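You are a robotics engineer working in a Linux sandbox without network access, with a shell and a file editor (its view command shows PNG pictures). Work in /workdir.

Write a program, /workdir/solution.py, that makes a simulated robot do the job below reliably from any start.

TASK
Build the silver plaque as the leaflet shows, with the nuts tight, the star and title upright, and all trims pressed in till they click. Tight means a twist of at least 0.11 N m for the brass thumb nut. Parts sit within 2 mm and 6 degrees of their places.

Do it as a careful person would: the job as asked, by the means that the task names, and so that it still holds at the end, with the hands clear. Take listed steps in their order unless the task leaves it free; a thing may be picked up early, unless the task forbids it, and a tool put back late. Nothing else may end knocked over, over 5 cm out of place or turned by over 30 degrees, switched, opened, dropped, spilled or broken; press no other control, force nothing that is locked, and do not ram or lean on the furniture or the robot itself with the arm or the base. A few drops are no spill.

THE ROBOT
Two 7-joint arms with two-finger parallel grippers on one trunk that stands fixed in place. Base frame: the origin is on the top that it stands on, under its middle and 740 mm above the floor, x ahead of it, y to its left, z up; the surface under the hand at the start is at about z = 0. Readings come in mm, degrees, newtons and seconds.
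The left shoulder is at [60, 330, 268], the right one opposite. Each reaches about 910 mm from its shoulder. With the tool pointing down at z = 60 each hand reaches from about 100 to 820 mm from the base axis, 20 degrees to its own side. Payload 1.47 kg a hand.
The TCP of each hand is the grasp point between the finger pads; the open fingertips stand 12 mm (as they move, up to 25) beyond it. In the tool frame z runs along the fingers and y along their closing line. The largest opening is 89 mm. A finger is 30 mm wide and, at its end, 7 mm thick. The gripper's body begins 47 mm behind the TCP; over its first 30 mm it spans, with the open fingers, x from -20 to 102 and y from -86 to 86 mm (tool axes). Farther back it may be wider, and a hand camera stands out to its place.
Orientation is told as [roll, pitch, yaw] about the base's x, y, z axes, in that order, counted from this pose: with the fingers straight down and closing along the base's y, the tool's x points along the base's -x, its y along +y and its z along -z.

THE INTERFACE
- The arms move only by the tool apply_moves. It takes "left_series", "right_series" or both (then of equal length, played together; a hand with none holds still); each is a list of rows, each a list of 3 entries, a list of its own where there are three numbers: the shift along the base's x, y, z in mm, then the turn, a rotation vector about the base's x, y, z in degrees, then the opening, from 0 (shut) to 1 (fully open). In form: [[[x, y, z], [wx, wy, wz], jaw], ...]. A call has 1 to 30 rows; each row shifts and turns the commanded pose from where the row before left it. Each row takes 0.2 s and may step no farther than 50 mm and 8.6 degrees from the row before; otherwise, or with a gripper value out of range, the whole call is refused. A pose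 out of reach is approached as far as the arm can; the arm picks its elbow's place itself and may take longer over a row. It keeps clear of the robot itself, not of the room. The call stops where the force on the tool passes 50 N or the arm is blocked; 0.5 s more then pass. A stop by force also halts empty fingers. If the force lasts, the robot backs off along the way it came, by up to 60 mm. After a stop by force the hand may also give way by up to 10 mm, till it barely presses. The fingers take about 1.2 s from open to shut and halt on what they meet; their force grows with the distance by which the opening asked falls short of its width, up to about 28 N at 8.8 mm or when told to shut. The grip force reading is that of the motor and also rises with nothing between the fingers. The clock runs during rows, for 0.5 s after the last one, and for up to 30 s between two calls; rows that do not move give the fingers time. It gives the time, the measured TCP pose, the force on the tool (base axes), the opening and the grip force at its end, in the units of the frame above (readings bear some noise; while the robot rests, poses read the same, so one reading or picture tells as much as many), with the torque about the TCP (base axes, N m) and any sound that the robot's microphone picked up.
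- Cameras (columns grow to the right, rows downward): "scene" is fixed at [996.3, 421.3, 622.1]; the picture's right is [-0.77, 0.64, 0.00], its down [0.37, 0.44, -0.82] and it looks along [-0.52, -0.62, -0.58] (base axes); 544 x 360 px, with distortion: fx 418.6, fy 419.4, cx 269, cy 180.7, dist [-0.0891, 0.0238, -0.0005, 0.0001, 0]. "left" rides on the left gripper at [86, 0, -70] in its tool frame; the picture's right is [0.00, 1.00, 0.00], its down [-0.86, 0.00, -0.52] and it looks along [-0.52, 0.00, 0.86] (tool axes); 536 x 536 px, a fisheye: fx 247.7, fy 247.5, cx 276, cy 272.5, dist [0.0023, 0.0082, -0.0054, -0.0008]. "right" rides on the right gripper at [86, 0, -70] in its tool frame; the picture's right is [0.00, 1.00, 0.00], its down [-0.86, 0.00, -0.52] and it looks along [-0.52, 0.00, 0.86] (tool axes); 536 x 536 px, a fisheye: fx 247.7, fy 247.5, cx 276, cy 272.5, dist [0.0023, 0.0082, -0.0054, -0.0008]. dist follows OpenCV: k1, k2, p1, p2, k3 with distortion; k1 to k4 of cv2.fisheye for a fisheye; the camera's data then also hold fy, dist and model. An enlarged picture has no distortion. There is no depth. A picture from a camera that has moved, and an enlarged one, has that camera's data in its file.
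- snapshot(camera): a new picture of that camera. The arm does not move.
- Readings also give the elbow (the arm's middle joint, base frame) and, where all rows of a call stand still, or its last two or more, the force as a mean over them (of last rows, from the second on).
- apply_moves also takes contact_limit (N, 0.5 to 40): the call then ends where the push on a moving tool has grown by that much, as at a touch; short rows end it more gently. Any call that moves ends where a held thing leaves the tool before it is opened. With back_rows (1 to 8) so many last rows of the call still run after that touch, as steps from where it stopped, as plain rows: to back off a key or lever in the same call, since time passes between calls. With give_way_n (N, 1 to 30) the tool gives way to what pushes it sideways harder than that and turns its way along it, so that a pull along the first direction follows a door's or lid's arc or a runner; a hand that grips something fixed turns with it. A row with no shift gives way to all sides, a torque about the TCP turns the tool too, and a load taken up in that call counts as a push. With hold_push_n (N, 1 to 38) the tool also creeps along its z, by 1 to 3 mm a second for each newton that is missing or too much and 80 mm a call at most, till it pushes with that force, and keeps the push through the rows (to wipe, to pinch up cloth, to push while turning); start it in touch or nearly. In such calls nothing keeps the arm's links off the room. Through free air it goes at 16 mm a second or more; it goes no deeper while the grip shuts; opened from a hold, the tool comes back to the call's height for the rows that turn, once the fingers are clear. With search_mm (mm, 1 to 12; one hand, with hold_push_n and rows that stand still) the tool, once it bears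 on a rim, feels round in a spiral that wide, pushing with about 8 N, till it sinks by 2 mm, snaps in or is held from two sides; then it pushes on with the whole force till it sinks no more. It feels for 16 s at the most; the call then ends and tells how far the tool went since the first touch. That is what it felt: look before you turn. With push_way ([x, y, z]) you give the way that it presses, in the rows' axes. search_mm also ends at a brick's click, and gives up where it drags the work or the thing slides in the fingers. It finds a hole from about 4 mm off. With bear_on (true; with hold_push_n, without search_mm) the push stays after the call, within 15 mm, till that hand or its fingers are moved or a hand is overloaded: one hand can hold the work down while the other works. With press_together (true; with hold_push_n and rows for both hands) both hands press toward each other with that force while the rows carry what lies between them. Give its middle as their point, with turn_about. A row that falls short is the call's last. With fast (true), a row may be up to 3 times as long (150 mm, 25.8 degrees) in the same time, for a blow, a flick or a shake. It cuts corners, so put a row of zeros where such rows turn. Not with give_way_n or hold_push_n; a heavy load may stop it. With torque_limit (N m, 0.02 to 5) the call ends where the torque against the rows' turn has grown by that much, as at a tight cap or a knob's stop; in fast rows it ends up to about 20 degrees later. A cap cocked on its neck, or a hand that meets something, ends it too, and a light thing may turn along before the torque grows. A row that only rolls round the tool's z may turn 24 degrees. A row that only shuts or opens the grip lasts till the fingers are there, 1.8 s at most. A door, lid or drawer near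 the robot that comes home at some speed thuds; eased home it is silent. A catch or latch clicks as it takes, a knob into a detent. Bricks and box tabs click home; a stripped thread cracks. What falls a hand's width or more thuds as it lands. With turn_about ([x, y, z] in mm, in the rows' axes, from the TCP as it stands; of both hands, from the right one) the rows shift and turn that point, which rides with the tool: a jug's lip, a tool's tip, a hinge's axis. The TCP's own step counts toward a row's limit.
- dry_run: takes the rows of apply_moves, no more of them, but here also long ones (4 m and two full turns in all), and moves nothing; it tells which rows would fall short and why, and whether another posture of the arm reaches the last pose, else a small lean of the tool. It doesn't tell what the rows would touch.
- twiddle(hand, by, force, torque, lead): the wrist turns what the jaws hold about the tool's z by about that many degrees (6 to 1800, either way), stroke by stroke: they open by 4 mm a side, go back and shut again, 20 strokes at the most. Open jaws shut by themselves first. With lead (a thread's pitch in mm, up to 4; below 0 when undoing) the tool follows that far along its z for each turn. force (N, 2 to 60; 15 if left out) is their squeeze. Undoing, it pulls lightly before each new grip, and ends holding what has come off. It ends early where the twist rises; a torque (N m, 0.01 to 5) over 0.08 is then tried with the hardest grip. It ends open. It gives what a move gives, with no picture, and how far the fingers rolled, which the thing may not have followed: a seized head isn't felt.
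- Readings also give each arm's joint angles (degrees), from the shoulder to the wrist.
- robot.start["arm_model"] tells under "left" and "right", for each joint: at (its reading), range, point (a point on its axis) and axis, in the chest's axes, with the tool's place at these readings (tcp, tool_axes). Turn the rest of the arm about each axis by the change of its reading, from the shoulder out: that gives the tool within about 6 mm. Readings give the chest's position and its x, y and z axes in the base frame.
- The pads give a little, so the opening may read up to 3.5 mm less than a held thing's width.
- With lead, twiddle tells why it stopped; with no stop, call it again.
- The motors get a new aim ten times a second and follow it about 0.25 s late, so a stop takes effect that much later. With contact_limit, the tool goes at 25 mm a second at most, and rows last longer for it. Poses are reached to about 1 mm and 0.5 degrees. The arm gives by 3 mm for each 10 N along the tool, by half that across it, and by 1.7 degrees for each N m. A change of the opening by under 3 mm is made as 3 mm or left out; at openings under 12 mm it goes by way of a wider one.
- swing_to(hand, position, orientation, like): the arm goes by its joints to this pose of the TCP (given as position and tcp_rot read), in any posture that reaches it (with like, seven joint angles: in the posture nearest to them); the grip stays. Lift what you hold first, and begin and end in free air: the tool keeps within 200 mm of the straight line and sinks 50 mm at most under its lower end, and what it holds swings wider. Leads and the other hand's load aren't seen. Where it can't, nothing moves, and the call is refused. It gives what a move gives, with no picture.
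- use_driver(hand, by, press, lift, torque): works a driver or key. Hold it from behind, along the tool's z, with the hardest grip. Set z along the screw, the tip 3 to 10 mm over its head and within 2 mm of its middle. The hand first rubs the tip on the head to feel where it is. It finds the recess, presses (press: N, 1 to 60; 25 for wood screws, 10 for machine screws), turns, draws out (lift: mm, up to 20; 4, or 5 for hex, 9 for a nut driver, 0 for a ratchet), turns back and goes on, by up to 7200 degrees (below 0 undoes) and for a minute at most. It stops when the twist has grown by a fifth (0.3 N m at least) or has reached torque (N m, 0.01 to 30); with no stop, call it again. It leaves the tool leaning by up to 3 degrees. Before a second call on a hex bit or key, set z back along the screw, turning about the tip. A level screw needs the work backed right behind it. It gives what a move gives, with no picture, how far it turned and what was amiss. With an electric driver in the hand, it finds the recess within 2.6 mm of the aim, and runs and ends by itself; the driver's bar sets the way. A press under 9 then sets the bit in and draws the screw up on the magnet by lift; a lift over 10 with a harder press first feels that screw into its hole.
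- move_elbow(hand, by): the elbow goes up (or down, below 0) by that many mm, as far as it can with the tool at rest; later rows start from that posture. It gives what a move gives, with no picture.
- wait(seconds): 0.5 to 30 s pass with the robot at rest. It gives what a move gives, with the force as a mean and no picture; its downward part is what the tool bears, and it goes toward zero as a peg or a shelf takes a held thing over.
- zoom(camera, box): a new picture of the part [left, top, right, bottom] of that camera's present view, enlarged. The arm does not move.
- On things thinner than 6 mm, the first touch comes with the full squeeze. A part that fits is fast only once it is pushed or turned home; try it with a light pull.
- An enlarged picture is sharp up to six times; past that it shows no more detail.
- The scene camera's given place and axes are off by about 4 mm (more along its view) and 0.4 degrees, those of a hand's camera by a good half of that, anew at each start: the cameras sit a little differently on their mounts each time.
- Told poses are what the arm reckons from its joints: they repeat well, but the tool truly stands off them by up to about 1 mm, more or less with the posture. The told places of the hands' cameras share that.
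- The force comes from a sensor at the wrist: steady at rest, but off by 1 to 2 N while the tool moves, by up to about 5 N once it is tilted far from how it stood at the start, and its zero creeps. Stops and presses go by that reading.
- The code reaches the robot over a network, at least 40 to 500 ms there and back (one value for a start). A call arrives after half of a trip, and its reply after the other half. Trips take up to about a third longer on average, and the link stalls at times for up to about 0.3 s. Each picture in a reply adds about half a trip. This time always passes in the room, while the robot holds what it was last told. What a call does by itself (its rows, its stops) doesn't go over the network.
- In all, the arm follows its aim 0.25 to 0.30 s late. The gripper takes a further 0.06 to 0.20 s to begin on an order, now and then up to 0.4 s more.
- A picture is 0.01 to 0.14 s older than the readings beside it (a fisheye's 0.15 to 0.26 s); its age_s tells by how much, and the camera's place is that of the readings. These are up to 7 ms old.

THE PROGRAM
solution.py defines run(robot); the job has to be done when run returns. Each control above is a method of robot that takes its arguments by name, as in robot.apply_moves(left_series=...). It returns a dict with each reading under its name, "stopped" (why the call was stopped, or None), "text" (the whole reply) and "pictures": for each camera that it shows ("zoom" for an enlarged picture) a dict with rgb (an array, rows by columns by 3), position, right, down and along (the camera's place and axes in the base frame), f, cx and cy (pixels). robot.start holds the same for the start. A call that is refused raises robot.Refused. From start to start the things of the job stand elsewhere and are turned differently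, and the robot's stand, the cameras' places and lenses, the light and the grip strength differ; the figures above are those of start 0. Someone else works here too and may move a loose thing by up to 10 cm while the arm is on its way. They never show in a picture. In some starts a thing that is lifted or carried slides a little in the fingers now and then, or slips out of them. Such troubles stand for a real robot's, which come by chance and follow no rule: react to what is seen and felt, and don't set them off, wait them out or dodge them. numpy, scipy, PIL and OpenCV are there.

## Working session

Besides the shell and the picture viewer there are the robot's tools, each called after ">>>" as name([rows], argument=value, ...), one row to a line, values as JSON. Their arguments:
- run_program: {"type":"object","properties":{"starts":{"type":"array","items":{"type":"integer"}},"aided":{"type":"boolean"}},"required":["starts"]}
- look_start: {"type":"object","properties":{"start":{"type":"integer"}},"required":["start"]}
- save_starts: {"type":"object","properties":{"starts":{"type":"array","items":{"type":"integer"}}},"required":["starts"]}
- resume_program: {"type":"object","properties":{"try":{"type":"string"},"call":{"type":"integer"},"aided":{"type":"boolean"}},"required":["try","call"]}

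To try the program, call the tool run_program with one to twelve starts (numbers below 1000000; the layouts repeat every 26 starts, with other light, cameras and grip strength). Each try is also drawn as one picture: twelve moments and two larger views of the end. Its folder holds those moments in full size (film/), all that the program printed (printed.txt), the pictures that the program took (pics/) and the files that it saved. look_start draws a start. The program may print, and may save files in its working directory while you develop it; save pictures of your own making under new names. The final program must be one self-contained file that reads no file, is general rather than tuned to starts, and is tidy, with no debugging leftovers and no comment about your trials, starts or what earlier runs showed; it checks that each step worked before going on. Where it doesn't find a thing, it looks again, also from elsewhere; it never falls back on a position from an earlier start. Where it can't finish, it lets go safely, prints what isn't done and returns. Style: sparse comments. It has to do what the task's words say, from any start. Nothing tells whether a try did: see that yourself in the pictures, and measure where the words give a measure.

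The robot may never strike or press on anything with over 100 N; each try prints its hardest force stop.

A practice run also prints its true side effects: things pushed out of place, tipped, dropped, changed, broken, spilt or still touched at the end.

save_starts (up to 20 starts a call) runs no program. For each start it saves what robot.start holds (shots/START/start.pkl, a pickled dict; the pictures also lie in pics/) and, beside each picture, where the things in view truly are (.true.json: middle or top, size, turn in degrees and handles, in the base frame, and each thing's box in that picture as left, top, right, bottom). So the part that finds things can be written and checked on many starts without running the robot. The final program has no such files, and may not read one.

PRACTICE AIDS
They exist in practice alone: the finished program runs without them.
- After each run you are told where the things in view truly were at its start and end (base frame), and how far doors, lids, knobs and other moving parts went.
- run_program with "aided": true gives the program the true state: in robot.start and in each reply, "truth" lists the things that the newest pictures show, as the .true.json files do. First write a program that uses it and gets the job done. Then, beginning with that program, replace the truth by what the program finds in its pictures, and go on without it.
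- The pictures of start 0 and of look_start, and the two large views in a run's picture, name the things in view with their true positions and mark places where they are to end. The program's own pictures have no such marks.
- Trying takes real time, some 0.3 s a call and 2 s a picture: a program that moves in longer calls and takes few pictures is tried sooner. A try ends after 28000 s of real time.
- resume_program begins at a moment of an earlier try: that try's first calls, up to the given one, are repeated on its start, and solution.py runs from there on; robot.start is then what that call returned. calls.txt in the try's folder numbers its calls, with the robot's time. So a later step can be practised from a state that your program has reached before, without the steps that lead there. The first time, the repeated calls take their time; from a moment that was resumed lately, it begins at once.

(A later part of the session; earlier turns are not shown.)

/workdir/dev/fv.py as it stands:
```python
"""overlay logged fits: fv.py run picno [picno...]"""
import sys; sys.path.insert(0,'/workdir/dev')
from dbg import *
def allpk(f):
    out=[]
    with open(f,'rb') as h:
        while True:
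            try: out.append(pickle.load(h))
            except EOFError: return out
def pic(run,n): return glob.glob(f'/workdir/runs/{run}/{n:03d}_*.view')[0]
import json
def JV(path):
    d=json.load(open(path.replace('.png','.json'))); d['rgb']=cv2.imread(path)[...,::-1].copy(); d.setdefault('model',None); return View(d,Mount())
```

```bash
cd /workdir && cat src/f_planning.py src/g_bench.py
```

```text
STEEP = 5.0  # a gap above a thing counts this many times a gap beside it
CORNER = 11.0  # from the middle of a pad to its rounded corner
WRIST_RANGE = 150.0
PROPPED = 46.0  # the tilt at which a gem rests on its pin and its rim
OFFSETS = {COLLAR: (0, -7, 7), NUT: (0, -5, 5), STAR: (0, -4, 4), TITLE: (0, -6, 6), RED_GEM: (-7, 7), BLUE_GEM: (-10, 10)}


@functools.lru_cache(maxsize=None)
def hand_points(gap):
    """Points spread over the hand, in the tool's frame."""
    wide = [BODY, ((28, 108), (-28, 28), (-100, -49)), ((-56, -25), (-30, 30), (-120, -69)),
            ((-48, 48), (-48, 48), (-230, -130))]
    points = np.concatenate([box(*(np.linspace(a, b, int(abs(b - a) / spacing) + 2) for a, b in spans))
                             for k, spans in enumerate(finger_boxes(gap) + wide)
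                             for spacing in [4.5 if k in (0, 1, 3, 4) else 14]])
    corner = np.maximum(np.c_[abs(points[:, 0]) - CORNER, points[:, 2] - tip_reach(gap) + 4], 0)
    shrink = corner * (1 - 4 / np.maximum(norm(corner), 4))[:, None]
    return points - np.c_[np.sign(points[:, 0]) * shrink[:, 0], 0 * shrink[:, 0], shrink[:, 1]]


class Obstacles:
    """The table, the leaflet's side of it, and upright prisms round the given (pose, points)."""

    def __init__(self, things):
        ways = np.array([heading(angle) for angle in range(0, 360, 30)])
        self.sides = np.array([ways @ turn(UP * bearing(at[:3, 1])).T for at, _ in things])
        points = [carry(*thing) for thing in things]
        self.limits = np.array([(p @ sides.T).max(0) for p, sides in zip(points, self.sides)])
        self.tops = np.array([p[:, 2].max() for p in points])

    def outside(self, points):
        return ((points @ self.sides.reshape(-1, 3).T).reshape(-1, *self.limits.shape) - self.limits).max(-1)

    def room(self, points):
        free = min((points[:, 0] + 0.27 * points[:, 2] - 295).min(), STEEP * points[:, 2].min())
        low = points[points[:, 2] < self.tops.max() + 5]
        return np.maximum(self.outside(low), STEEP * (low[:, 2:] - self.tops)).min(initial=free)

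    def level_under(self, point):
        return self.tops[(self.outside(point[None])[0] < 0) & (self.tops < point[2] + 2)].max(initial=0.0)

    def hand_room(self, goal, *gaps):
        return min(self.room(carry(goal, hand_points(round(gap)))) for gap in gaps)


class Grip:
    """A way to hold a part: the tool's pose at the pick, and the part's pose in the tool's frame."""

    def __init__(self, kind, goal, held, width, opening, score=0.0):
        self.kind, self.goal, self.held = kind, goal, held
        self.width, self.opening, self.score = width, opening, score


def grips(arm, kind, at, obstacles, offsets, depths):
    """The grips from straight above that leave room, with the part so far along and so far up the pads."""
    for angle, width, middle in kind.ways:
        closing = at[:3, :3] @ heading(angle)
        axes, point = tool_axes(bearing(closing) - 90), middle * heading(angle) + UP * kind.hold
        if abs(closing[2]) > 0.2 or arm.strain(pose(at[:3, 3], axes)) > WRIST_RANGE:
            continue
        squared = axes.T @ turn(np.degrees(np.cross(closing, axes[:, 1]))) @ at[:3, :3]
        for offset in offsets:
            options = []
            for depth, spare in itertools.product(depths, (9.0, 5.0)):
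                within = np.array([offset, 0, tip_reach(width) - depth])
                goal = pose(carry(at, point) - axes @ within, axes)
                room = obstacles.hand_room(goal, width + spare, width)
                score = min(room, spare / 2 - 0.5) + 0.8 * depth - 0.08 * abs(offset) - (arm.strain(goal) / 130) ** 4
                if room > 0.7:
                    options.append(Grip(kind, goal, pose(within - squared @ point, squared), width, width + spare, score))
                if room > 4:
                    break
            if options:
                yield max(options, key=lambda grip: grip.score)


def sheet_grips(arm, sheet, at, obstacles):
    """The grips on the sheet's edges, square to its face, that leave room."""
    floor = carry(at, sheet.points)[:, 2].min()
    for (angle, width, middle, merit), side, (clear, spare) in itertools.product(
            sheet.ways, (-90, 90), ((0.9, 8.0), (0.9, 5.0), (sheet.height / 2, 5.0))):
        held = inverse(pose((*middle, clear + tip_reach(width)), tool_axes(angle + side)))
        goal = at @ inverse(held)
        lowest = carry(goal, hand_points(round(width + spare)))[:, 2].min()
        room = min(obstacles.hand_room(goal, width + spare), STEEP * (lowest - floor))
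        if room > 0.7 and arm.strain(goal) < WRIST_RANGE:
            score = merit + min(room, 2.5) + spare / 4 - clear - (arm.strain(goal) / 130) ** 4
            yield Grip(sheet, goal, held, width, width + spare, score)


def righting(grip):
    """The lean that brings the held part nearest to upright with the hand off the floor, and the tilt then left."""
    tilt = wrap(np.degrees(np.arctan2(grip.held[0, 2], -grip.held[2, 2])) - 30) + 30
    wanted = PROPPED if grip.kind in GEMS and tilt > 62 else 0.0
    part, hand = carry(grip.held, grip.kind.points), hand_points(round(grip.width))
    for lean in np.linspace(np.clip(tilt - wanted, -32, 65), 0, 9):
        up = tool_axes(0, lean)[2]
        if (hand @ up).min() > (part @ up).min() + 1:
            break
    return lean, abs(tilt - lean)


def placings(arm, grip, seat, obstacles):
    """(ease, pose of the tool) for the turns at which the held part can be set on its seat."""
    step = 360 if grip.kind is TITLE else grip.kind.period or 6
    goals = [seat @ flat(0, 0, 0, angle) @ inverse(grip.held) for angle in range(0, 360, step)]
    drop = UP * 7 * (grip.kind in SHEETS)
    options = [(obstacles.hand_room(shifted(goal, drop), grip.width + 4.5, grip.width), goal)
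               for goal in goals if arm.strain(goal) < WRIST_RANGE]
    return [(min(room, 3.5) - (arm.strain(goal) / 130) ** 4, goal) for room, goal in options if room > 0.7]


def placeable(arm, options, seat, obstacles):
    """The grips from which the part can be set on its seat, with the ease of that in their score."""
    eases = {}
    for grip in options:
        key = (grip.width, *grip.held[:3, 3].round(), *grip.held[:2, 0].round() * bool(grip.kind.period))
        if key not in eases:
            eases[key] = max((ease for ease, _ in placings(arm, grip, seat, obstacles)), default=None)
        if eases[key] is not None:
            grip.score += 1.5 * eases[key] - 0.3 * abs(grip.held[0, 3]) * (grip.kind is NUT)
            yield grip


def overhead(arm, place, height=135.0):
    """The pose at which the camera is straight over that place."""
    axes = tool_axes(90 * arm.sign)
    return pose((*place[:2], height) - axes @ (CAMERA[0, 3], 0, 0), axes)


def around(points, margin=8.0):
    low, high = points.min(0) - (margin, margin, 0), points.max(0) + (margin, margin, 0)
    return box(*np.linspace(low, high, 3).T)


class Part:
    def __init__(self, kind, at, quality):
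        self.kind, self.at, self.quality, self.misses = kind, at, quality, 0


class Bench:
    """What lies where on the table, as the hands' cameras show it."""

    def __init__(self, rig):
        self.left, self.right = rig.left, rig.right
        self.plaque, self.tray, self.sureness = None, None, 0.0
        self.sheets, self.laid, self.loose, self.fitted = {}, [], [], []

    def obstacles(self, without=None):
        things = [(self.tray, loop) for loop in TRAY_LOOPS]
        things += [(self.plaque, points) for points in (oblong(170, 126, BOARD), oblong(134, 90, self.front))]
        things += [(self.plaque, ring(3.2, POST_TOP, 12, *corner)) for corner in CORNERS]
        things += [(self.plaque, ring(2.6, PIN_TOP, 12, WINDOW_X)), (self.plaque, ring(5.0, SHOULDER, 12, WINDOW_X))]
        things += [(self.plaque @ seat, kind.points) for kind, seat in self.fitted]
        things += [(at, sheet.points) for sheet, at in self.sheets.items() if sheet is not without]
        return Obstacles(things + [(part.at, part.kind.points) for part in self.loose if part is not without])

    @property
    def front(self):
        return max([BOARD] + [sheet.seat[2, 3] + SHEET for sheet in self.laid])

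    def overviews(self, arm):
        """Wide views of the table: from where the hand is, then from other places."""
        if arm.aim[2, 3] < SAFE_HEIGHT:
            arm.travel(upright(arm.aim, 135))
        yield arm.look()
        for x, y in ((470, 300), (470, 50), (540, -100), (420, 400)):
            yield self.overview(arm, x, y * arm.sign)

    @staticmethod
    def overview(arm, x, y):
        return arm.look_from(overhead(arm, (x, y), 270))

    @staticmethod
    def laid_out(view, z):
        return TopView(view, (290, view.place[1] - 400), (690, view.place[1] + 400), z, 2.0)

    def find_tray(self):
        for view in self.overviews(self.left):
            found = self.laid_out(view, 7).outlines(TRAY_LOOPS, "silver")
            if found and found[0][0] > 0.6:
                self.tray = shifted(found[0][1], -UP * 7)
                return
        raise Trouble("the tray is not to be seen")

    def spot_plaque(self, view):
        found = self.laid_out(view, 16).outlines(BOARD_LOOPS, "board", 180)
        return [shifted(at, -UP * 16) for _, at in found if at[0, 3] < 640][:2]

    def fit_plaque(self, arm, rough):
        """Looks closely at the board, and tells whether it is there."""
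        view = arm.look_from(overhead(arm, rough[:3, 3]), carry(rough, around(BOARD_SOLID.points, 14)))
        view.hide([carry(at, sheet.points) for sheet, at in self.sheets.items()])
        at, quality = max((fit([view], BOARD_SOLID, rough, (9, 9, 1, 0, 0, 5), reaches, board_edge)
                           for reaches in ((4, 2, 1, 1), (12, 7, 4, 2, 1, 1))), key=lambda t: t[1])
        if quality < 0.45 or abs(at[2, 3]) > 3.5:
            return False
        turned = [at, at @ flat(0, 0, 0, 180)]
        if self.plaque is not None:
            turned.sort(key=lambda a: abs(wrap(yaw_of(a) - yaw_of(self.plaque))))
        if not self.laid:
            # The middle post stands nearer to the top end.
            this, other = (fit([view], POST_FACE, a, (0.7, 0.7, 0, 0, 0, 0), (1.5, 1, 1))[1] for a in turned)
            self.sureness += this - other
        self.plaque, self.sureness = shifted(turned[int(self.sureness < 0)], -UP * at[2, 3]), abs(self.sureness)
        return True

    def see_plaque(self, arm):
        if self.plaque is not None and self.fit_plaque(arm, self.plaque):
            return
        for view in self.overviews(arm):
            for rough in self.spot_plaque(view):
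                if self.fit_plaque(arm, rough) or any(self.fit_plaque(arm, at) for at in self.spot_plaque(arm.look())[:1]):
                    return
        raise Trouble("the plaque back is not to be seen")

    def sight(self, arm, target):
        """Corrects the plaque's pose by the posts or holes that the held part goes to, as far as they show."""
        view = arm.look(carry(self.plaque, around(target.points, 14)))
        view.hide([carry(view.tool @ arm.load.held, arm.load.kind.points)])
        if view.shows(view.project(carry(self.plaque, target.points))).mean() < 0.2:
            return
        loose = (1.5, 1.5, 0, 0, 0, np.ptp(target.points[:, 0]) > 50)
        at, quality = max((fit([view], target, self.plaque, loose, (reach, 1.3, 0.8, 0.8),
                               first_edge if target is FRONT_FACE else any_edge) for reach in (1.3, 2.5)),
                          key=lambda t: t[1])
        if quality < 0.4:
            raise Trouble("the plaque is not where it was")
        self.plaque = at

    def spot_sheet(self, view, sheet, levels):
        """(score, pose) of what looks like the sheet, best first; what is known to be another sheet scores less."""
        others = {**{other: self.plaque @ other.seat for other in self.laid}, **self.sheets}
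        taken = [at @ flat(WINDOW_X * (sheet is MIRROR), 0, 0) for other, at in others.items() if other is not sheet]
        found = [(score - 0.3 * any(apart(at, other) < 14 for other in taken), shifted(at, -UP * sheet.height))
                 for z in levels for score, at in self.laid_out(view, z).outlines(sheet.loops, sheet.colour, sheet.period)]
        places = []
        for score, at in sorted(found, key=lambda f: -f[0]):
            if 325 < at[0, 3] < 655 and all(apart(at, other) > 25 for _, other in places):
                places.append((score, at))
        return places

    def spot_sheets(self, view):
        for sheet in sorted(SHEETS, key=lambda s: s is MIRROR):
            found = self.spot_sheet(view, sheet, [CARD_REST + SHEET])
            if found and found[0][0] > 0.55:
                self.sheets[sheet] = found[0][1]

    @staticmethod
    def resting(arm, sheet, rough):
        """A close view of the sheet, and its pose if it lies on its rests."""
        view = arm.look_from(overhead(arm, rough[:3, 3], max(135, rough[2, 3] + 110)),
                             carry(rough, around(sheet.points, 18)))
        level = flat(*rough[:2, 3], CARD_REST, yaw_of(rough))
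        at, quality = max((fit([view], sheet.face, level, (9, 9, 2, 0, 0, 4), (reach, 5, 3, 2, 1, 1))
                           for reach in (5, 10)), key=lambda t: t[1])
        rests = quality > 0.68 and abs(at[2, 3] - CARD_REST) < (1.8 if arm.mount.known else 7)
        return view, flat(*at[:2, 3], CARD_REST, yaw_of(at)) if rests and is_sheet(view, sheet, at) else None

    def fit_sheet(self, arm, sheet, rough):
        """Looks closely at the sheet, from three sides if it is off its rests, and tells whether it is there."""
        view, at = self.resting(arm, sheet, rough)
        if at is None:
            views = [view] + [arm.look_from(pose((*rough[:2, 3], max(160, rough[2, 3] + 125)), tool_axes(yaw * arm.sign)),
                                            carry(rough, around(sheet.points, 18))) for yaw in (80, 180)]
            at, quality = locate_sheet(views, sheet, rough)
            covered = apart(at, self.plaque) < 30 and at[2, 3] < sheet.seat[2, 3] - 2.5
            if quality < 0.55 or covered or not is_sheet(view, sheet, at):
                return False
        self.sheets[sheet] = at
        return True

    def see_sheet(self, arm, sheet):
        if sheet in self.sheets and self.fit_sheet(arm, sheet, self.sheets.pop(sheet)):
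            return self.sheets[sheet]
        for view in self.overviews(arm):
            if any(self.fit_sheet(arm, sheet, rough) for _, rough in self.spot_sheet(view, sheet, (5, 19, 40, 62))[:2]):
                return self.sheets[sheet]
        raise Trouble(f"the {sheet.name} is not to be seen")

    def calibrate(self, arm):
        """Finds how the camera sits on the hand, from views of one card at different rolls of the wrist."""
        for sheet in (BLUE, BROWN, RED) if arm is self.left else (BROWN, RED, BLUE):
            at = self.resting(arm, sheet, self.sheets[sheet])[1] if sheet in self.sheets else None
            if at is None:
                continue
            views = []
            for yaw, height, over in ((65, 130, 1), (65, 150, 0), (150, 150, 0), (235, 150, 0), (250, 130, 1)):
                axes = tool_axes(yaw * arm.sign)
                views.append(arm.look_from(pose((*at[:2, 3], height) - axes @ (over * CAMERA[0, 3], 0, 0), axes),
                                           carry(at, around(sheet.points, 12))))
            at, quality = calibrate(views, sheet.face, at, (9, 9, 0.1, 0.1, 0.1, 3), (9, 5, 3, 2, 1, 1))
            arm.mount.known = quality > 0.6
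            if arm.mount.known:
                return
            arm.mount.fix = np.eye(4)
        self.spot_sheets(self.overview(arm, 470, -200))
        raise Trouble("no card shows well enough to check the camera by")

    def examine(self, kind, rough):
        """The small part near rough, seen from three sides, or None."""
        arm, frame = self.left, around(rough[None], 38 if kind.period else 24)
        views = [arm.look_from(pose((*rough[:2], max(SAFE_HEIGHT, rough[2] + 85)), tool_axes(yaw)), frame, 36)
                 for yaw in sorted((70, 160, 245), reverse=yaw_of_tool(arm.aim) % 360 > 160)]
        at, quality = locate(views, kind, rough)
        if quality <= 0.4:
            return None
        floor = self.obstacles().level_under(at[:3, 3])
        gap = min((level - at[2, 3] for level in (floor, floor + kind.depth)), key=abs)
        return Part(kind, shifted(at, UP * gap) if tilt_of(at) < 1 and abs(gap) < 2.2 else at, quality)

    def look_again(self, part):
        self.loose.remove(part)
        found = self.examine(part.kind, carry(part.at, part.kind.middle))
        if found is None or any(apart(found.at, other.at) < 8 for other in self.loose):
            raise Trouble(f"the {part.kind.name} is no longer where it was")
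        part.at, part.quality = found.at, found.quality
        self.loose.append(part)

    def wanted(self, kind):
        return kind.count - sum(other is kind for other, _ in self.fitted)

    def missing(self):
        return [kind for kind in KINDS if sum(part.kind is kind for part in self.loose) < self.wanted(kind)]

    def tile(self, x, y, yaw):
        """A view of a piece of the table, and the small parts that show in it."""
        view = self.left.look_from(pose((x, y, 230), tool_axes(yaw)), around(np.array([[x, y, 10.0]]), 105), 36)
        bare = copy.copy(view)
        bare.hidden = view.hidden.copy()
        bare.hide([carry(self.plaque, box((-85, 85), (-63, 63), (0, BOARD))),
                   carry(self.plaque, box((-67, 67), (-45, 45), (BOARD, self.front)))]
                  + [carry(self.plaque @ seat, kind.points) for kind, seat in self.fitted]
                  + [carry(at, sheet.points) for sheet, at in self.sheets.items()])
        return view, TopView(bare, (max(x - 120, 305), y - 130), (x + 120, y + 130), 10).small_parts()

    def on_plaque(self):
        self.see_plaque(self.left)
        view = self.left.look(carry(self.plaque, around(BOARD_SOLID.points, 14)))
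        view.hide([carry(self.plaque @ seat, kind.points) for kind, seat in self.fitted])
        middle = self.plaque[:3, 3]
        return [found for found in TopView(view, middle - 105, middle + 105, self.front + 5).small_parts()
                if (abs(carry(inverse(self.plaque), found[2][:3, 3])[:2]) < (85, 63)).all()]

    def take_in(self, sightings, known, kinds):
        """Adds the sighted parts of these kinds; those not known to lie there are looked at closely."""
        places = []
        for kind, _, at in sorted(sightings, key=lambda found: -found[1]):
            if not any(other.covers(there, at[:3, 3]) for other, there in places):
                places.append((kind, at))
        places = [(kind, at) for kind, at in places if kind in kinds]
        while places:
            kind, at = places.pop(int(np.argmin([apart(at, self.left.aim) for _, at in places])))
            same = [part for part in known + self.loose
                    if part.kind is kind and norm(carry(part.at, kind.middle)[:2] - at[:2, 3]) < 6]
            part = same[0] if same else self.examine(kind, at[:3, 3])
            if part and not any(apart(part.at, other.at) < 8 for other in self.loose):
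                self.loose.append(part)

    def survey(self):
        """Finds the small parts: round the tray first, and farther off while any is missing."""
        known, self.loose = self.loose, []
        y = self.tray[1, 3]
        views, found = zip(*(self.tile(*place, 180) for place in
                             ((400, y - 90), (560, y - 90), (560, y + 90), (400, y + 90))))
        tray, quality = fit(views, TRAY_FACE, self.tray, (9, 9, 0, 0, 0, 4), (9, 5, 3, 2, 1.5))
        if quality < 0.25:
            self.find_tray()
            raise Trouble("the tray has moved")
        if apart(tray, self.tray) > 1.5:
            known = []
        self.tray = tray
        self.take_in(sum(found, []), known, [kind for kind in KINDS if self.wanted(kind)])
        if self.missing():
            self.take_in(self.on_plaque(), [], self.missing())
        for dy, x, yaw in ((-130, 430, 240), (-130, 590, 120), (-330, 590, 120), (-330, 430, 120),
                           (70, 430, 110), (70, 600, 240), (250, 560, 180), (250, 400, 180)):
            if self.missing():
                self.take_in(self.tile(x, y + dy, yaw)[1], [], self.missing())
```

```bash
cd /workdir && cat src/a_geometry.py src/d_finding.py; cat dev/trace.py | head -120
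```

```text
"""Builds the silver plaque: cards, mirror, collars, nuts, title, gems and star."""
import copy
import functools
import itertools

import cv2
import numpy as np
from scipy.spatial.transform import Rotation

# Lengths are in mm, angles in degrees, poses are 4 x 4 matrices in the base frame.
UP = np.array([0.0, 0.0, 1.0])
FINGERS_DOWN = np.diag([-1.0, 1.0, -1.0])


def turn(vector):
    return Rotation.from_rotvec(np.asarray(vector, float), degrees=True).as_matrix()


def turn_of(axes):
    return Rotation.from_matrix(axes).as_rotvec(degrees=True)


def pose(place=(0, 0, 0), axes=None):
    out = np.eye(4)
    out[:3, 3] = place
    if axes is not None:
        out[:3, :3] = axes
    return out


def flat(x, y, z, yaw=0.0):
    return pose((x, y, z), turn(UP * yaw))


def inverse(a):
    return pose(-a[:3, :3].T @ a[:3, 3], a[:3, :3].T)


def carry(a, points):
    return np.asarray(points, float) @ a[:3, :3].T + a[:3, 3]


def shifted(a, by):
    return pose(a[:3, 3] + by, a[:3, :3])


def wrap(angle, period=360.0):
    return (angle + period / 2) % period - period / 2


def yaw_of(axes):
    q = Rotation.from_matrix(axes[:3, :3]).as_quat()
    return wrap(2 * np.degrees(np.arctan2(q[2], q[3])))


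def tilt_of(a):
    return np.degrees(np.arccos(np.clip(a[2, 2], -1, 1)))


def bearing(vector):
    return np.degrees(np.arctan2(vector[1], vector[0]))


def heading(angle):
    return np.array([np.cos(np.radians(angle)), np.sin(np.radians(angle)), 0.0])


def norm(vector):
    return np.linalg.norm(vector, axis=-1)


def apart(a, b):
    return norm(a[:2, 3] - b[:2, 3])


def box(x, y, z):
    return np.array([(a, b, c) for a in x for b in y for c in z], float)


def tool_axes(yaw, lean=0.0):
    """Fingers down; a positive lean lifts the camera's side."""
    return turn(UP * yaw) @ FINGERS_DOWN @ turn((0, lean, 0))


def tip_reach(gap):
    return np.interp(gap, (0, 12, 18, 30, 45, 65, 89), (24.3, 24.9, 25.0, 24.6, 23.3, 19.9, 12.0))


CAMERA = pose((86, 0, -70), turn((0, -31.25, 0)) @ turn((0, 0, 90)))


def ramp(value, low, high):
    return np.clip((value - low) / (high - low), 0, 1)


def disc(radius):
    return cv2.getStructuringElement(cv2.MORPH_ELLIPSE, (2 * int(radius) + 1,) * 2)


def correlate(image, kernel):
    return cv2.filter2D(image.astype(np.float32), -1, kernel.astype(np.float32))


def white_of(rgb):
    """The camera's colour cast, from the brightest of the nearly grey pixels."""
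    pixels = cv2.blur(rgb, (5, 5)).reshape(-1, 3)
    top = pixels.max(1)
    pixels = pixels[(top - pixels.min(1) < 0.22 * top) & (top < 245) & (top > 90)]
    if len(pixels) < 500:
        return np.ones(3, np.float32)
    white = np.median(pixels[pixels[:, 1] >= np.median(pixels[:, 1])], 0)
    return white / white.mean()


def evidence(rgb, colour, scale):
    """How much each pixel, at scale pixels per mm, looks like a part of that colour."""
    r, g, b = cv2.split(cv2.GaussianBlur(rgb, (0, 0), 0.8))
    top = np.maximum(np.maximum(r, g), b) + 15
    if colour == "gold":
        return ramp((np.minimum(1.15 * r, g) - b) / top, 0.17, 0.29)
    if colour == "red":
        return ramp((r - 1.3 * g + 0.3 * np.minimum(b, g + 20)) / top, 0.18, 0.32)
    if colour == "blue":
        return ramp((b - np.maximum(r, g)) / top, 0.10, 0.22)
    not_mat = ramp((g - r) / top, 0.17, 0.09)
    grey = not_mat * ramp((r - b) / top, 0.14, 0.07) * ramp((b - g) / top, 0.22, 0.14)
    around = spread(g, cv2.MORPH_CLOSE, 13 * scale)
    darker = ramp(1 - g / (around + 1), 0.12, 0.28)
    alone = 1 - spread(not_mat * ramp(g / (around + 1), 0.7, 0.85), cv2.MORPH_OPEN, 11 * scale)
    return grey * np.maximum(darker, alone * ramp(g / np.percentile(g, 98), 0.95, 0.75))


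def shade(rgb, colour):
    """How much each pixel looks like a wide face of that colour."""
    if colour in ("red", "blue"):
        return evidence(rgb, colour, 1.0)
    r, g, b = cv2.split(rgb)
    top = rgb.max(-1) + 15
    light = top / np.percentile(top, 97)
    if colour == "brown":
        return ramp((g - b) / top, 0.08, 0.16) * ramp((r - g) / top, 0.04, 0.1)
    if colour == "board":
        return ramp((r - g) / top, -0.06, 0.03) * ramp(light, 0.85, 0.6) * ramp((r - b) / top, 0.55, 0.4)
    grey = ramp(np.ptp(rgb, axis=-1) / top, 0.26, 0.16)
    return grey * {"black": ramp(light, 0.62, 0.42), "silver": ramp(light, 0.42, 0.62), "grey": 1.0}[colour]


def spread(image, operation, radius):
    """A morphological operation with a wide disc, worked out on a smaller picture."""
    shrink = max(1.0, radius / 16)
    small = cv2.resize(image, None, fx=1 / shrink, fy=1 / shrink, interpolation=cv2.INTER_AREA)
    return cv2.resize(cv2.morphologyEx(small, operation, disc(radius / shrink)), image.shape[::-1])


class TopView:
    """A view laid out on the level z, with rows along x and columns along y."""

    def __init__(self, view, low, high, z, cell=0.6):
        self.low, self.z, self.cell = np.array(low[:2], float), z, cell
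        x, y = np.meshgrid(*(np.arange(a, b, cell) for a, b in zip(low[:2], high[:2])), indexing="ij")
        self.points = np.dstack([x, y, np.full_like(x, z)])
        pixels = view.project(self.points)
        self.rgb = view.sample(pixels, view.blurred(0.4 * cell * view.scale(self.points.mean((0, 1)))) if cell > 1 else None)
        self.rgb[..., :3] /= view.mount.white
        self.shown = view.shows(pixels, 0)

    def stamp(self, outline, size):
        mask = np.zeros((2 * size + 1,) * 2, np.uint8)
        corners = ((outline[:, 1::-1] / self.cell + size) * 16).round().astype(np.int32)
        return cv2.fillPoly(mask, [corners], 1, shift=4).astype(np.float32)

    def matches(self, seen, outline, yaws, least):
        """Poses at which the outline is filled, and its surroundings are not, best first."""
        size, scores = int((norm(outline[:, :2]).max() + 7) / self.cell), []
        for yaw in yaws:
            inside = self.stamp(carry(flat(0, 0, 0, yaw), outline), size)
            around = cv2.dilate(inside, disc(6 / self.cell)) - cv2.dilate(inside, disc(2.5 / self.cell))
            scores.append(correlate(seen * self.shown, inside / inside.sum() - 1.2 * around / around.sum()))
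        return self.peaks(np.array(scores), yaws, least, 10)

    def outlines(self, loops, colour, period=360):
        """Poses at which edges run along the loops and the face between them has the colour, best first."""
        light = cv2.GaussianBlur(np.log(self.rgb + 20), (0, 0), 0.8)
        down, right = np.gradient(light, axis=(0, 1))
        slant = ((down + 1j * right) ** 2).sum(-1)
        slant = slant / (abs(slant) + 0.03 ** 2) * cv2.erode(self.shown.astype(np.uint8), disc(2))
        tint = shade(self.rgb, colour) * self.shown
        edge, size = Face(loops, self.cell), int(norm(loops[0][:, :2]).max() / self.cell) + 4
        yaws, scores = np.arange(0, period, 3 if size * self.cell > 100 else 5), []
        for yaw in yaws:
            at = flat(0, 0, 0, yaw)
            along = carry(at, edge.tangents)
            lines = np.zeros((2 * size + 1,) * 2, complex)
            cells = (carry(at, edge.points)[:, :2] / self.cell + size).round().astype(int)
            np.add.at(lines, tuple(cells.T), -(along[:, 0] + 1j * along[:, 1]) ** 2 / len(cells))
            sharp = sum(correlate(part(slant), part(lines)) for part in (np.real, np.imag))
            face = abs(sum(self.stamp(carry(at, loop), size) * (-1) ** k for k, loop in enumerate(loops)))
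            scores.append(sharp * (0.25 + correlate(tint, face / face.sum())))
        return self.peaks(np.array(scores), yaws, 0.3, 25)

    def peaks(self, scores, yaws, least, spacing):
        best, found = scores.max(0) * self.shown, []
        while len(found) < 12:
            at = np.unravel_index(best.argmax(), best.shape)
            if best[at] < least:
                break
            found.append((float(best[at]), flat(*self.points[at], yaws[scores[:, at[0], at[1]].argmax()])))
            best[norm(self.points - self.points[at]) < spacing] = 0
        return found

    def rim(self, at):
        """The share of the way round a small thing on which it has a sharp edge."""
        rays = np.array([heading(angle) for angle in range(0, 360, 15)])
        cells = ((at[:2, 3] + rays[:, None, :2] * np.arange(3.5, 12, self.cell)[:, None] - self.low) / self.cell)
        cells = cells.astype(np.float32)
        profile = cv2.remap(cv2.GaussianBlur(self.rgb, (0, 0), 0.8), cells[..., 1], cells[..., 0], cv2.INTER_LINEAR)
        change = norm(profile[:, 3:] - profile[:, :-3]) / ((profile[:, 3:] + profile[:, :-3]).mean(-1) + 40)
        return float(np.mean(ramp(change.max(1), 0.08, 0.2)))

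    def small_parts(self):
        """(kind, score, pose) of all that looks like a small part."""
        seen = {colour: evidence(self.rgb, colour, 1 / self.cell) for colour in ("gold", "red", "blue", "black")}
        found = []
        for kind in KINDS:
            yaws = np.arange(0, kind.period or 1, 9)
            for score, at in self.matches(seen[kind.colour], kind.outline, yaws, 0.66 if kind.period else 0.45):
                score *= self.rim(at) if kind is COLLAR else 1
                if score > 0.42:
                    found.append((kind, score, at))
                    corners = (carry(at, kind.outline)[:, 1::-1] - self.low[::-1]) / self.cell
                    for image in seen.values():
                        cv2.fillPoly(image, [corners.round().astype(np.int32)], 0)
        return found


def beside(layer, steps, pixels):
    """The layer's values so many pixels inward and outward."""
    stride = max(1, int(round(pixels / (steps[1] - steps[0]))))
    padded = np.pad(layer, ((0, 0), (stride, stride)), "edge")
    return padded[:, :-2 * stride], padded[:, 2 * stride:]


def board_edge(profile, steps):
    """Favours the change from dark brown to green on the way out."""
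    light = profile.mean(-1) + 20
    greenness = 200 * (profile[..., 1] - profile[..., 0]) / light
    change = np.maximum(np.gradient(greenness, axis=1), 0)
    dark = ramp(np.divide(*beside(light, steps, 4)), 1.45, 1.2)
    return change, change * dark * ramp(beside(greenness, steps, 4)[1], 0, 25)


def dark_line(profile, steps):
    """Favours a thin line that is darker than both its sides."""
    light = np.log(profile[..., :2].mean(-1) + 20)
    return -light, 40 * np.maximum(np.minimum(*beside(light, steps, 5)) - light, 0)


def tinted(view, colour, place):
    """The view with a fourth layer that tells where the colour is."""
    out = copy.copy(view)
    out.rgb = np.dstack([view.rgb, evidence(view.rgb / view.mount.white, colour, float(view.scale(place)))])
    out.blurs = {}
    return out


def tinted_edge(profile, steps):
    """Favours edges with the part's colour inside and without it outside."""
    change = norm(np.gradient(profile[..., :3], axis=1)) * 150 / (profile[..., :3].mean(-1) + 40)
    inside, outside = beside(profile[..., 3], steps, 3)
    return change, np.minimum(change, 8 + change / 4) * (0.1 + inside * (1.25 - outside))


def crossing(eyes, points):
    """The point nearest to the lines of sight."""
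    rays = (points - eyes) / norm(points - eyes)[:, None]
    across = np.eye(3) - rays[:, :, None] * rays[:, None]
    return np.linalg.solve(across.sum(0) + 1e-4 * np.eye(3), np.einsum("nij,nj->i", across, eyes) + 1e-4 * points[0])


def coverage(views, kind, at):
    """How well the part's colour fills its figure in the tinted views, and ends there; a gem's pin is white."""
    scores = []
    for view in views:
        def figure(pieces):
            mask = np.zeros(view.rgb.shape[:2], np.uint8)
            for piece in pieces:
                cv2.fillConvexPoly(mask, cv2.convexHull(view.project(carry(at, piece)).round().astype(np.int32)), 1)
            return mask

        body, tint = figure(kind.solid.pieces), view.rgb[..., 3]
        near = cv2.distanceTransform(1 - body, cv2.DIST_L2, 3) < 2 * view.scale(at[:3, 3])
        if kind in GEMS and carry(inverse(at), view.place)[2] < 0:
            body[figure([kind.foot]) > 0] = 0
        near &= view.hidden == 0
        scores.append((tint * body)[near].sum() / (np.maximum(tint, body)[near].sum() + 1))
    return float(np.mean(scores))


def read_title(views, at):
    """The title's pose by its border line, turned so that its x is the lettering's up, and how clearly it reads."""
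    at, quality = fit(views, TITLE_BORDER, at, (2, 2, 2, 8, 5, 4), (2, 1.3, 0.8, 0.8), dark_line)
    up, along = np.meshgrid(np.arange(-0.7, 2.2, 0.15), np.arange(0.0, 8.0, 0.15))
    bare = np.dstack([up, along, np.full_like(up, 8)])
    # The upper half of the two Ls holds far less ink than the place opposite to it.
    ink = np.zeros(2)
    for view in views:
        for k, side in enumerate((1, -1)):
            light = view.sample(view.project(carry(at, bare * (side, side, 1))))[..., :2].mean(-1)
            ink[k] += np.mean(1 - light / cv2.dilate(light, disc(9)).clip(1))
    sureness = (ink[1] - ink[0]) / (ink.sum() + 0.05 * len(views))
    return at @ flat(0, 0, 0, 180 * (sureness < 0)), quality * ramp(abs(sureness), 0.03, 0.12)


def locate(views, kind, rough):
    """The pose of the small part near rough, however it lies, and how well it fits."""
    views = [tinted(view, kind.colour, rough) for view in views]
    sights = []
    for view in views:
        top = TopView(view, rough - 45, rough + 45, rough[2])
        found = top.matches(top.rgb[..., 3], kind.outline, np.arange(0, kind.period or 1, 6), 0.25)
        if found:
            sights.append((view.place, max(found, key=lambda f: f[0] - norm(f[1][:3, 3] - rough) / 50)[1]))
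    if len(sights) < 2:
        return None, 0.0
    middle = crossing(np.array([eye for eye, _ in sights]), np.array([at[:3, 3] for _, at in sights]))
    level, loose = sights[1][1][:3, :3], (4, 4, 4, 15, 15, 8)

    def tried(axes, spreads, reaches):
        return fit(views, kind.solid, pose(middle - axes @ kind.middle, axes), spreads, reaches, tinted_edge)

    def judged(at, quality):
        return at, (quality + coverage(views, kind, at)) / 2

    flips = [level, turn((180, 0, 0))] if kind in GEMS else [level]
    best = max((judged(*tried(axes, (4, 4, 4, 0, 0, 8 * bool(kind.period)), (4, 2, 1, 1))) for axes in flips),
               key=lambda t: t[1])
    tilts = {STAR: (15,), TITLE: (30,), COLLAR: (30, 60, 90)}.get(kind, (35, 90, 135))
    tries = [tried(turn(tilt * heading(way)) @ level, loose, (3, 2)) for tilt in tilts for way in range(0, 360, 45)]
    tries = [judged(*fit(views, kind.solid, at, loose, (2, 1, 1), tinted_edge))
             for at, _ in sorted(tries, key=lambda t: -t[1])[:5] + [best]]
    free = max(tries, key=lambda t: t[1])
    if free[1] > best[1] + 0.025 and 5 < tilt_of(free[0]) < 165:
        best = free
    if kind is TITLE:
        return read_title(views, best[0])
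    at = best[0] @ pose(UP * 8, turn((180, 0, 0))) if kind is COLLAR and tilt_of(best[0]) > 90 else best[0]
    if not kind.period:
        at = pose(at[:3, 3], turn(UP * bearing(at[:3, 2])) @ turn((0, tilt_of(at), 0)))
    return at, best[1]


def locate_sheet(views, sheet, rough):
    """The pose of a sheet near rough that may lie at a slant, and how well it fits."""
    loose = (15, 15, 15, 15, 15, 8)
    slants = [np.zeros(3)] + [tilt * heading(way) for tilt in (15, 32) for way in range(0, 360, 45)]
    tries = [fit(views, sheet.face, nudged(rough, np.r_[0, 0, rise, slant]), loose, (12, 8, 5))
             for slant in slants for rise in (-8, 12)]
    tries = [fit(views, sheet.face, at, loose, (5, 3, 2, 1, 1)) for at, _ in sorted(tries, key=lambda t: -t[1])[:6]]
    return max(tries, key=lambda t: t[1])


def is_sheet(view, sheet, at):
    """Whether what lies there has this sheet's colour and window."""
    inside = sheet.face.points + 3 * np.cross(UP, sheet.face.tangents)
    colour = sheet.colour if sheet.colour in ("brown", "blue", "red") else "grey"
    tint = view.sample(view.project(carry(at, inside)), shade(view.rgb / view.mount.white, colour)).mean()
    window = fit([view], Face(sheet.loops[1:], 1.0), at, (0.2, 0.2, 0, 0, 0, 0), (1.5,))[1]
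    return window > 0.4 and (tint > 0.4 or sheet is MIRROR)


# ---- dev only ----
import pickle as _pickle, time as _time, sys as _sys, os as _os, traceback as _tb
np.set_printoptions(precision=2, suppress=True, linewidth=200)
_T0=_time.time(); _N=[0]; _C=[0]; _KEEP=True
def p6(a): return np.r_[a[:3,3], turn_of(a[:3,:3])] if a is not None else None
def pp(a): return None if a is None else f'{a[:3,3]} tilt {tilt_of(a):.0f} yaw {yaw_of(a):.1f}'
def log(*a): print(*a, file=open('log.txt','a'), flush=True)
def _who(skip=()):
    f=_sys._getframe(2); names=[]
    while f and len(names)<3:
        n=f.f_code.co_name
        if n in ('persist','run'): break
        if not n.startswith(('<','_')) and n not in ('call','ask','picture','play','look','wrapped'): names.append(n)
        f=f.f_back
    return '<'.join(names)
_ask=Rig.ask
def _ask2(self,name,**a):
    r=_ask(self,name,**a); _C[0]+=1
    if name not in ('zoom','snapshot'):
        h='left' if 'left_series' in a or a.get('hand')=='left' else 'right'
        extra=[t[:46] if 'as much as was asked' in t or 'torque grew' in t else t[:260] for t in r['text'].split('\n') if t and not t.startswith(('left_','right_','chest','time_s','left joints','right joints'))]
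        log(f'#{_C[0]} {r["time_s"]:.0f}s',h[0],_who(),len(a.get(h+'_series',())),r[h+'_position'],r[h+'_tcp_rot'],'F',r[h+'_ft_force'],'Tz',r[h+'_ft_torque'][2],'gap',r[h+'_finger_gap'],r[h+'_finger_force'],'j7',r[h+'_joint angles'][6],'E',[round(v) for v in r[h+'_elbow']],extra or '',r[h+'_joint angles'] if any('leant' in t for t in extra) else '')
    return r
Rig.ask=_ask2
_look=Arm.look
def _look2(self,points=None):
    view=_look(self,points); _N[0]+=1; n=f'{_N[0]:03d}_'+_who().split('<')[0]
    cv2.imwrite(n+'.png', view.rgb[..., 2::-1].astype(np.uint8))
    _pickle.dump(dict(lens=view.lens, told=view.told, fix=view.mount.fix, white=view.mount.white, hidden=cv2.imencode('.png',view.hidden)[1], tool=view.tool), open(n+'.view','wb'))
    log('   pic',n); return view
Arm.look=_look2
_fit=fit
def fit(views,shape,guess,loose,reaches,judge=first_edge):
    at,q=_fit(views,shape,guess,loose,reaches,judge); w=_who()
    if not any(x in w for x in ('locate','tried','read_title','locate_sheet')): log('   fit',w,pp(at),'d',np.r_[at[:3,3]-guess[:3,3],turn_of(at[:3,:3]@guess[:3,:3].T)],'q %.2f'%q); _pickle.dump((_N[0],w,guess,at,q),open('fits.pkl','ab'))
    return at,q
_cal=calibrate
def calibrate(views,*a):
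    at,q=_cal(views,*a); log('   calibrate',pp(at),'q %.2f'%q,p6(views[0].mount.fix)); return at,q
_loc=locate
def locate(views,kind,rough):
    at,q=_loc(views,kind,rough); log('   LOCATE',kind.name,pp(at),'q %.2f'%q,'from',rough); _pickle.dump((_N[0],kind.name,rough,at,q),open('locs.pkl','ab')); return at,q
_ls=locate_sheet
def locate_sheet(views,sheet,rough):
    at,q=_ls(views,sheet,rough); log('   LOCSHEET',sheet.name,pp(at),'q %.2f'%q,'from',pp(rough)); _pickle.dump((_N[0],sheet.name,rough,at,q),open('locs.pkl','ab')); return at,q
_take=Job.take
def _take2(self,arm,grip,above):
    log('   TAKE',grip.kind.name,grip.goal[:3,3],'yaw %.0f'%yaw_of_tool(grip.goal),'held',grip.held[:3,3],'open',grip.opening,'score %.1f'%grip.score); return _take(self,arm,grip,above)
Job.take=_take2
_NAMES={k.name:k for k in KINDS+SHEETS}
def dump(job):
    b=job.bench
    return dict(calls=_C[0],fix=[(a.mount.fix,a.mount.white) for a in (job.left,job.right)],plaque=b.plaque,tray=b.tray,sureness=b.sureness,sheets={s.name:a for s,a in b.sheets.items()},laid=[s.name for s in b.laid],loose=[(p.kind.name,p.at,p.quality,p.misses) for p in b.loose],fitted=[(k.name,s) for k,s in b.fitted],stale=job.stale)
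def restore(job,d):
    b=job.bench
    for a,(f,w) in zip((job.left,job.right),d['fix']): a.mount.fix,a.mount.white=f,w
    b.plaque,b.tray,b.sureness=d['plaque'],d['tray'],d['sureness']; job.left.mount.known=job.right.mount.known=True; job.stale=d['stale']; _C[0]=d['calls']
    b.sheets={_NAMES[n]:a for n,a in d['sheets'].items()}; b.laid=[_NAMES[n] for n in d['laid']]; b.fitted=[(_NAMES[n],s) for n,s in d['fitted']]
    b.loose=[Part(_NAMES[n],a,q) for n,a,q,m in d['loose']]
_persist=Job.persist; _S=[0]
def _persist2(self,name,step,*a):
    log(f'==== step {_S[0]} {name} after call {_C[0]} real {_time.time()-_T0:.0f}'); _pickle.dump(dump(self),open(f'state{_S[0]:02d}.pkl','wb')); _S[0]+=1
    def wrapped(*a):
        try: return step(*a)
        except Trouble as t: log('!!!! TROUBLE',t,[f.name for f in _tb.extract_tb(t.__traceback__)][1:]); raise
    return _persist(self,name,wrapped,*a)
Job.persist=_persist2
class Resumed:
    def __init__(s,robot):
        s.r=robot; pics={c:robot.snapshot(camera=c)['pictures'][c] for c in ('left','right')}
        s.start=dict(robot.wait(seconds=0.5)); s.start['pictures']=pics
    def __getattr__(s,n): return getattr(s.r,n)
def run_steps(robot,first=0,last=99,state=None):
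    job=Job(Resumed(robot) if state else robot)
    if state: restore(job,_pickle.load(open(state,'rb'))); _S[0]=first; _C[0]+=3
    steps=job.steps()[first:last]
    while steps and job.persist(*steps[0]): steps.pop(0)
    _pickle.dump(dump(job),open(f'state{_S[0]:02d}.pkl','wb')); log(f'==== end after call {_C[0]} real {_time.time()-_T0:.0f}')
    print('left:',[s[0] for s in steps],'calls',_C[0],'real',round(_time.time()-_T0)); return job
```

```bash
cd /workdir && cat dev/kin.py; cat dev/x1.py; for r in runs/023_start*; do n=$(grep -c leant $r/log.txt); [ $n -gt 0 ] && echo $r $n; done; grep leant runs/023_start42/log.txt | cut -c1-520 | head -5; cat dev/ed.py
```

```text
import sys; sys.path.insert(0,'/workdir/dev')
from fv import *
import re
from scipy.optimize import least_squares
_d=pickle.load(open('/workdir/shots/0/start.pkl','rb')); AM=_d['arm_model']
def frames(side,q):
    m=AM[side]; T=np.eye(4); out=[]
    for a,p,x,v in zip(m['at'],m['point'],m['axis'],q):
        p=np.array(p)+(0,0,268); x=np.array(x)/norm(np.array(x)); R=turn(x*(v-a)); out.append((carry(T,p),T[:3,:3]@x)); T=T@pose(p-R@p,R)
    return out,T@pose(np.array(m['tcp'])+(0,0,268),np.array(m['tool_axes']).T)
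def jac(side,q):
    f,T=frames(side,q); return np.array([np.r_[np.cross(x,T[:3,3]-p)/1000,x] for p,x in f]).T,T,f[3][0]
def solve(side,T,E,j7,q0):
    def res(q):
        f,A=frames(side,q); return np.r_[A[:3,3]-T[:3,3],4*turn_of(A[:3,:3]@T[:3,:3].T),f[3][0]-E,3*(q[6]-j7)]
    r=least_squares(res,q0,max_nfev=30); return r.x,np.abs(r.fun).max()
def parse(run):
    for l in open(f'/workdir/runs/{run}/log.txt'):
        m=re.match(r'#(\d+) \S+ (\w) (\S*) (\d+) (\[.*?\]) (\[.*?\]).* j7 (\S+) E (\[.*?\])',l)
        if m: yield int(m[1]),{'l':'left','r':'right'}[m[2]],m[3],pose(eval(m[5]),Rotation.from_euler('xyz',eval(m[6]),degrees=True).as_matrix()@FINGERS_DOWN),float(m[7]),np.array(eval(m[8]),float),'leant' in l
def run(robot):
    job=Job(Resumed(robot)); L,R=job.left,job.right; L.opening=L.gap-3
    print(robot.start.keys()); 
    def swing(arm,goal,**k):
        rot=Rotation.from_matrix(goal[:3,:3]@FINGERS_DOWN.T).as_euler('xyz',degrees=True)
        r=job.rig.call('swing_to',hand=arm.side,position=goal[:3,3].tolist(),orientation=rot.tolist(),**k); arm.aim=arm.at; print(r['text'][-300:],r[arm.side+'_joint angles'])
    q=R.read('joint angles'); home=R.at
    swing(R,pose((480,-150,330),turn((110,0,0))@tool_axes(-90)))
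    R.look(); p=robot.snapshot(camera='scene')['pictures']['scene']; print('scene',p['position'])
    for lean in (25,35,42,48,54,58,61):
        try: L.go(pose((571,367,113),tool_axes(70,lean)))
        except Trouble as t: print(t)
        t=job.rig.reading['text']; print(lean,L.read('joint angles'),L.read('elbow'),[l for l in t.split('\n') if 'leant' in l])
        if 'leant' in t: break
    R.look(); cv2.imwrite('scene.png',robot.snapshot(camera='scene')['pictures']['scene']['rgb'][...,::-1])
    swing(R,pose((700,-50,330),turn((0,0,25))@turn((110,0,0))@tool_axes(-90)))
    R.look()
    swing(R,home,like=q)
runs/023_start42 12
runs/023_start43 1
runs/023_start47 2
runs/023_start49 3
#129 229s l go<travel<set_down 11 [570.9, 366.9, 115.9] [-0.9, 63.3, 68.9] F [-0.2, -0.5, -1.0] Tz -0.06 gap 17.2 19.9 j7 -144.1 E [300, 427, 415] ['the left upper arm leant on something, up to 55 N', 'hardest press of base, trunk or arm so far: 55 N', 'stops so far: 1', 'stopped in row 9 (left hand): the arm was blocked (upper arm on something outside); the commanded pose is now the measured one'] [-21.4, 50.4, -3.6, 74.8, 43.7, 105.4, -144.1]
#130 230s l feel<rise<let_go 4 [571.1, 365.8, 129.8] [-0.8, 63.2, 68.9] F [0.2, -0.3, -0.3] Tz -0.08 gap 17.2 19.3 j7 -143.1 E [297, 426, 421] ['the left upper arm leant on something, up to 45 N', 'hardest press of base, trunk or arm so far: 55 N', 'stops so far: 1'] [-21.5, 48.9, -3.4, 74.9, 43.7, 106.2, -143.1]
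#131 237s l go<travel<put_back 30 [575.2, 410.6, 114.7] [0.0, -0.1, -119.4] F [-0.1, 0.1, -0.7] Tz 0.01 gap 17.2 20.0 j7 38.6 E [207, 289, 523] ['the left upper arm leant on something, up to 37 N', 'hardest press of base, trunk or arm so far: 55 N', 'stops so far: 1'] [28.3, 22.5, -40.4, 113.6, 18.8, 50.5, 38.6]
#162 303s l go<travel<set_down 11 [571.2, 368.4, 97.4] [-0.8, 64.7, 69.4] F [0.2, -0.6, 0.2] Tz -0.08 gap 17.2 20.9 j7 -144.8 E [305, 433, 401] ['the left upper arm leant on something, up to 79 N', 'hardest press of base, trunk or arm so far: 79 N', 'stops so far: 2', 'stopped in row 11 (left hand): the arm was blocked (upper arm on something outside); the commanded pose is now the measured one'] [-22.3, 53.2, -2.9, 73.6, 44.0, 105.1, -144.8]
#163 304s l feel<rise<let_go 4 [571.2, 368.1, 111.4] [-0.7, 64.7, 69.6] F [0.1, -0.6, -0.6] Tz -0.08 gap 17.2 20.8 j7 -143.8 E [302, 433, 408] ['the left upper arm leant on something, up to 59 N', 'hardest press of base, trunk or arm so far: 79 N', 'stops so far: 2'] [-22.4, 51.8, -2.7, 73.8, 44.0, 105.9, -143.8]
def sub(path, old, new, count=1):
    s=open(path).read(); assert s.count(old)>=1,(path,old); open(path,'w').write(s.replace(old,new,count))
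def between(path, start, end, new):
    s=open(path).read(); a=s.index(start); b=s.index(end,a) if end else len(s); open(path,'w').write(s[:a]+new+s[b:])
A,B,C,D,E,F,G,H=('/workdir/src/'+n+'.py' for n in 'a_geometry b_vision c_parts d_finding e_arm f_planning g_bench h_job'.split())
```

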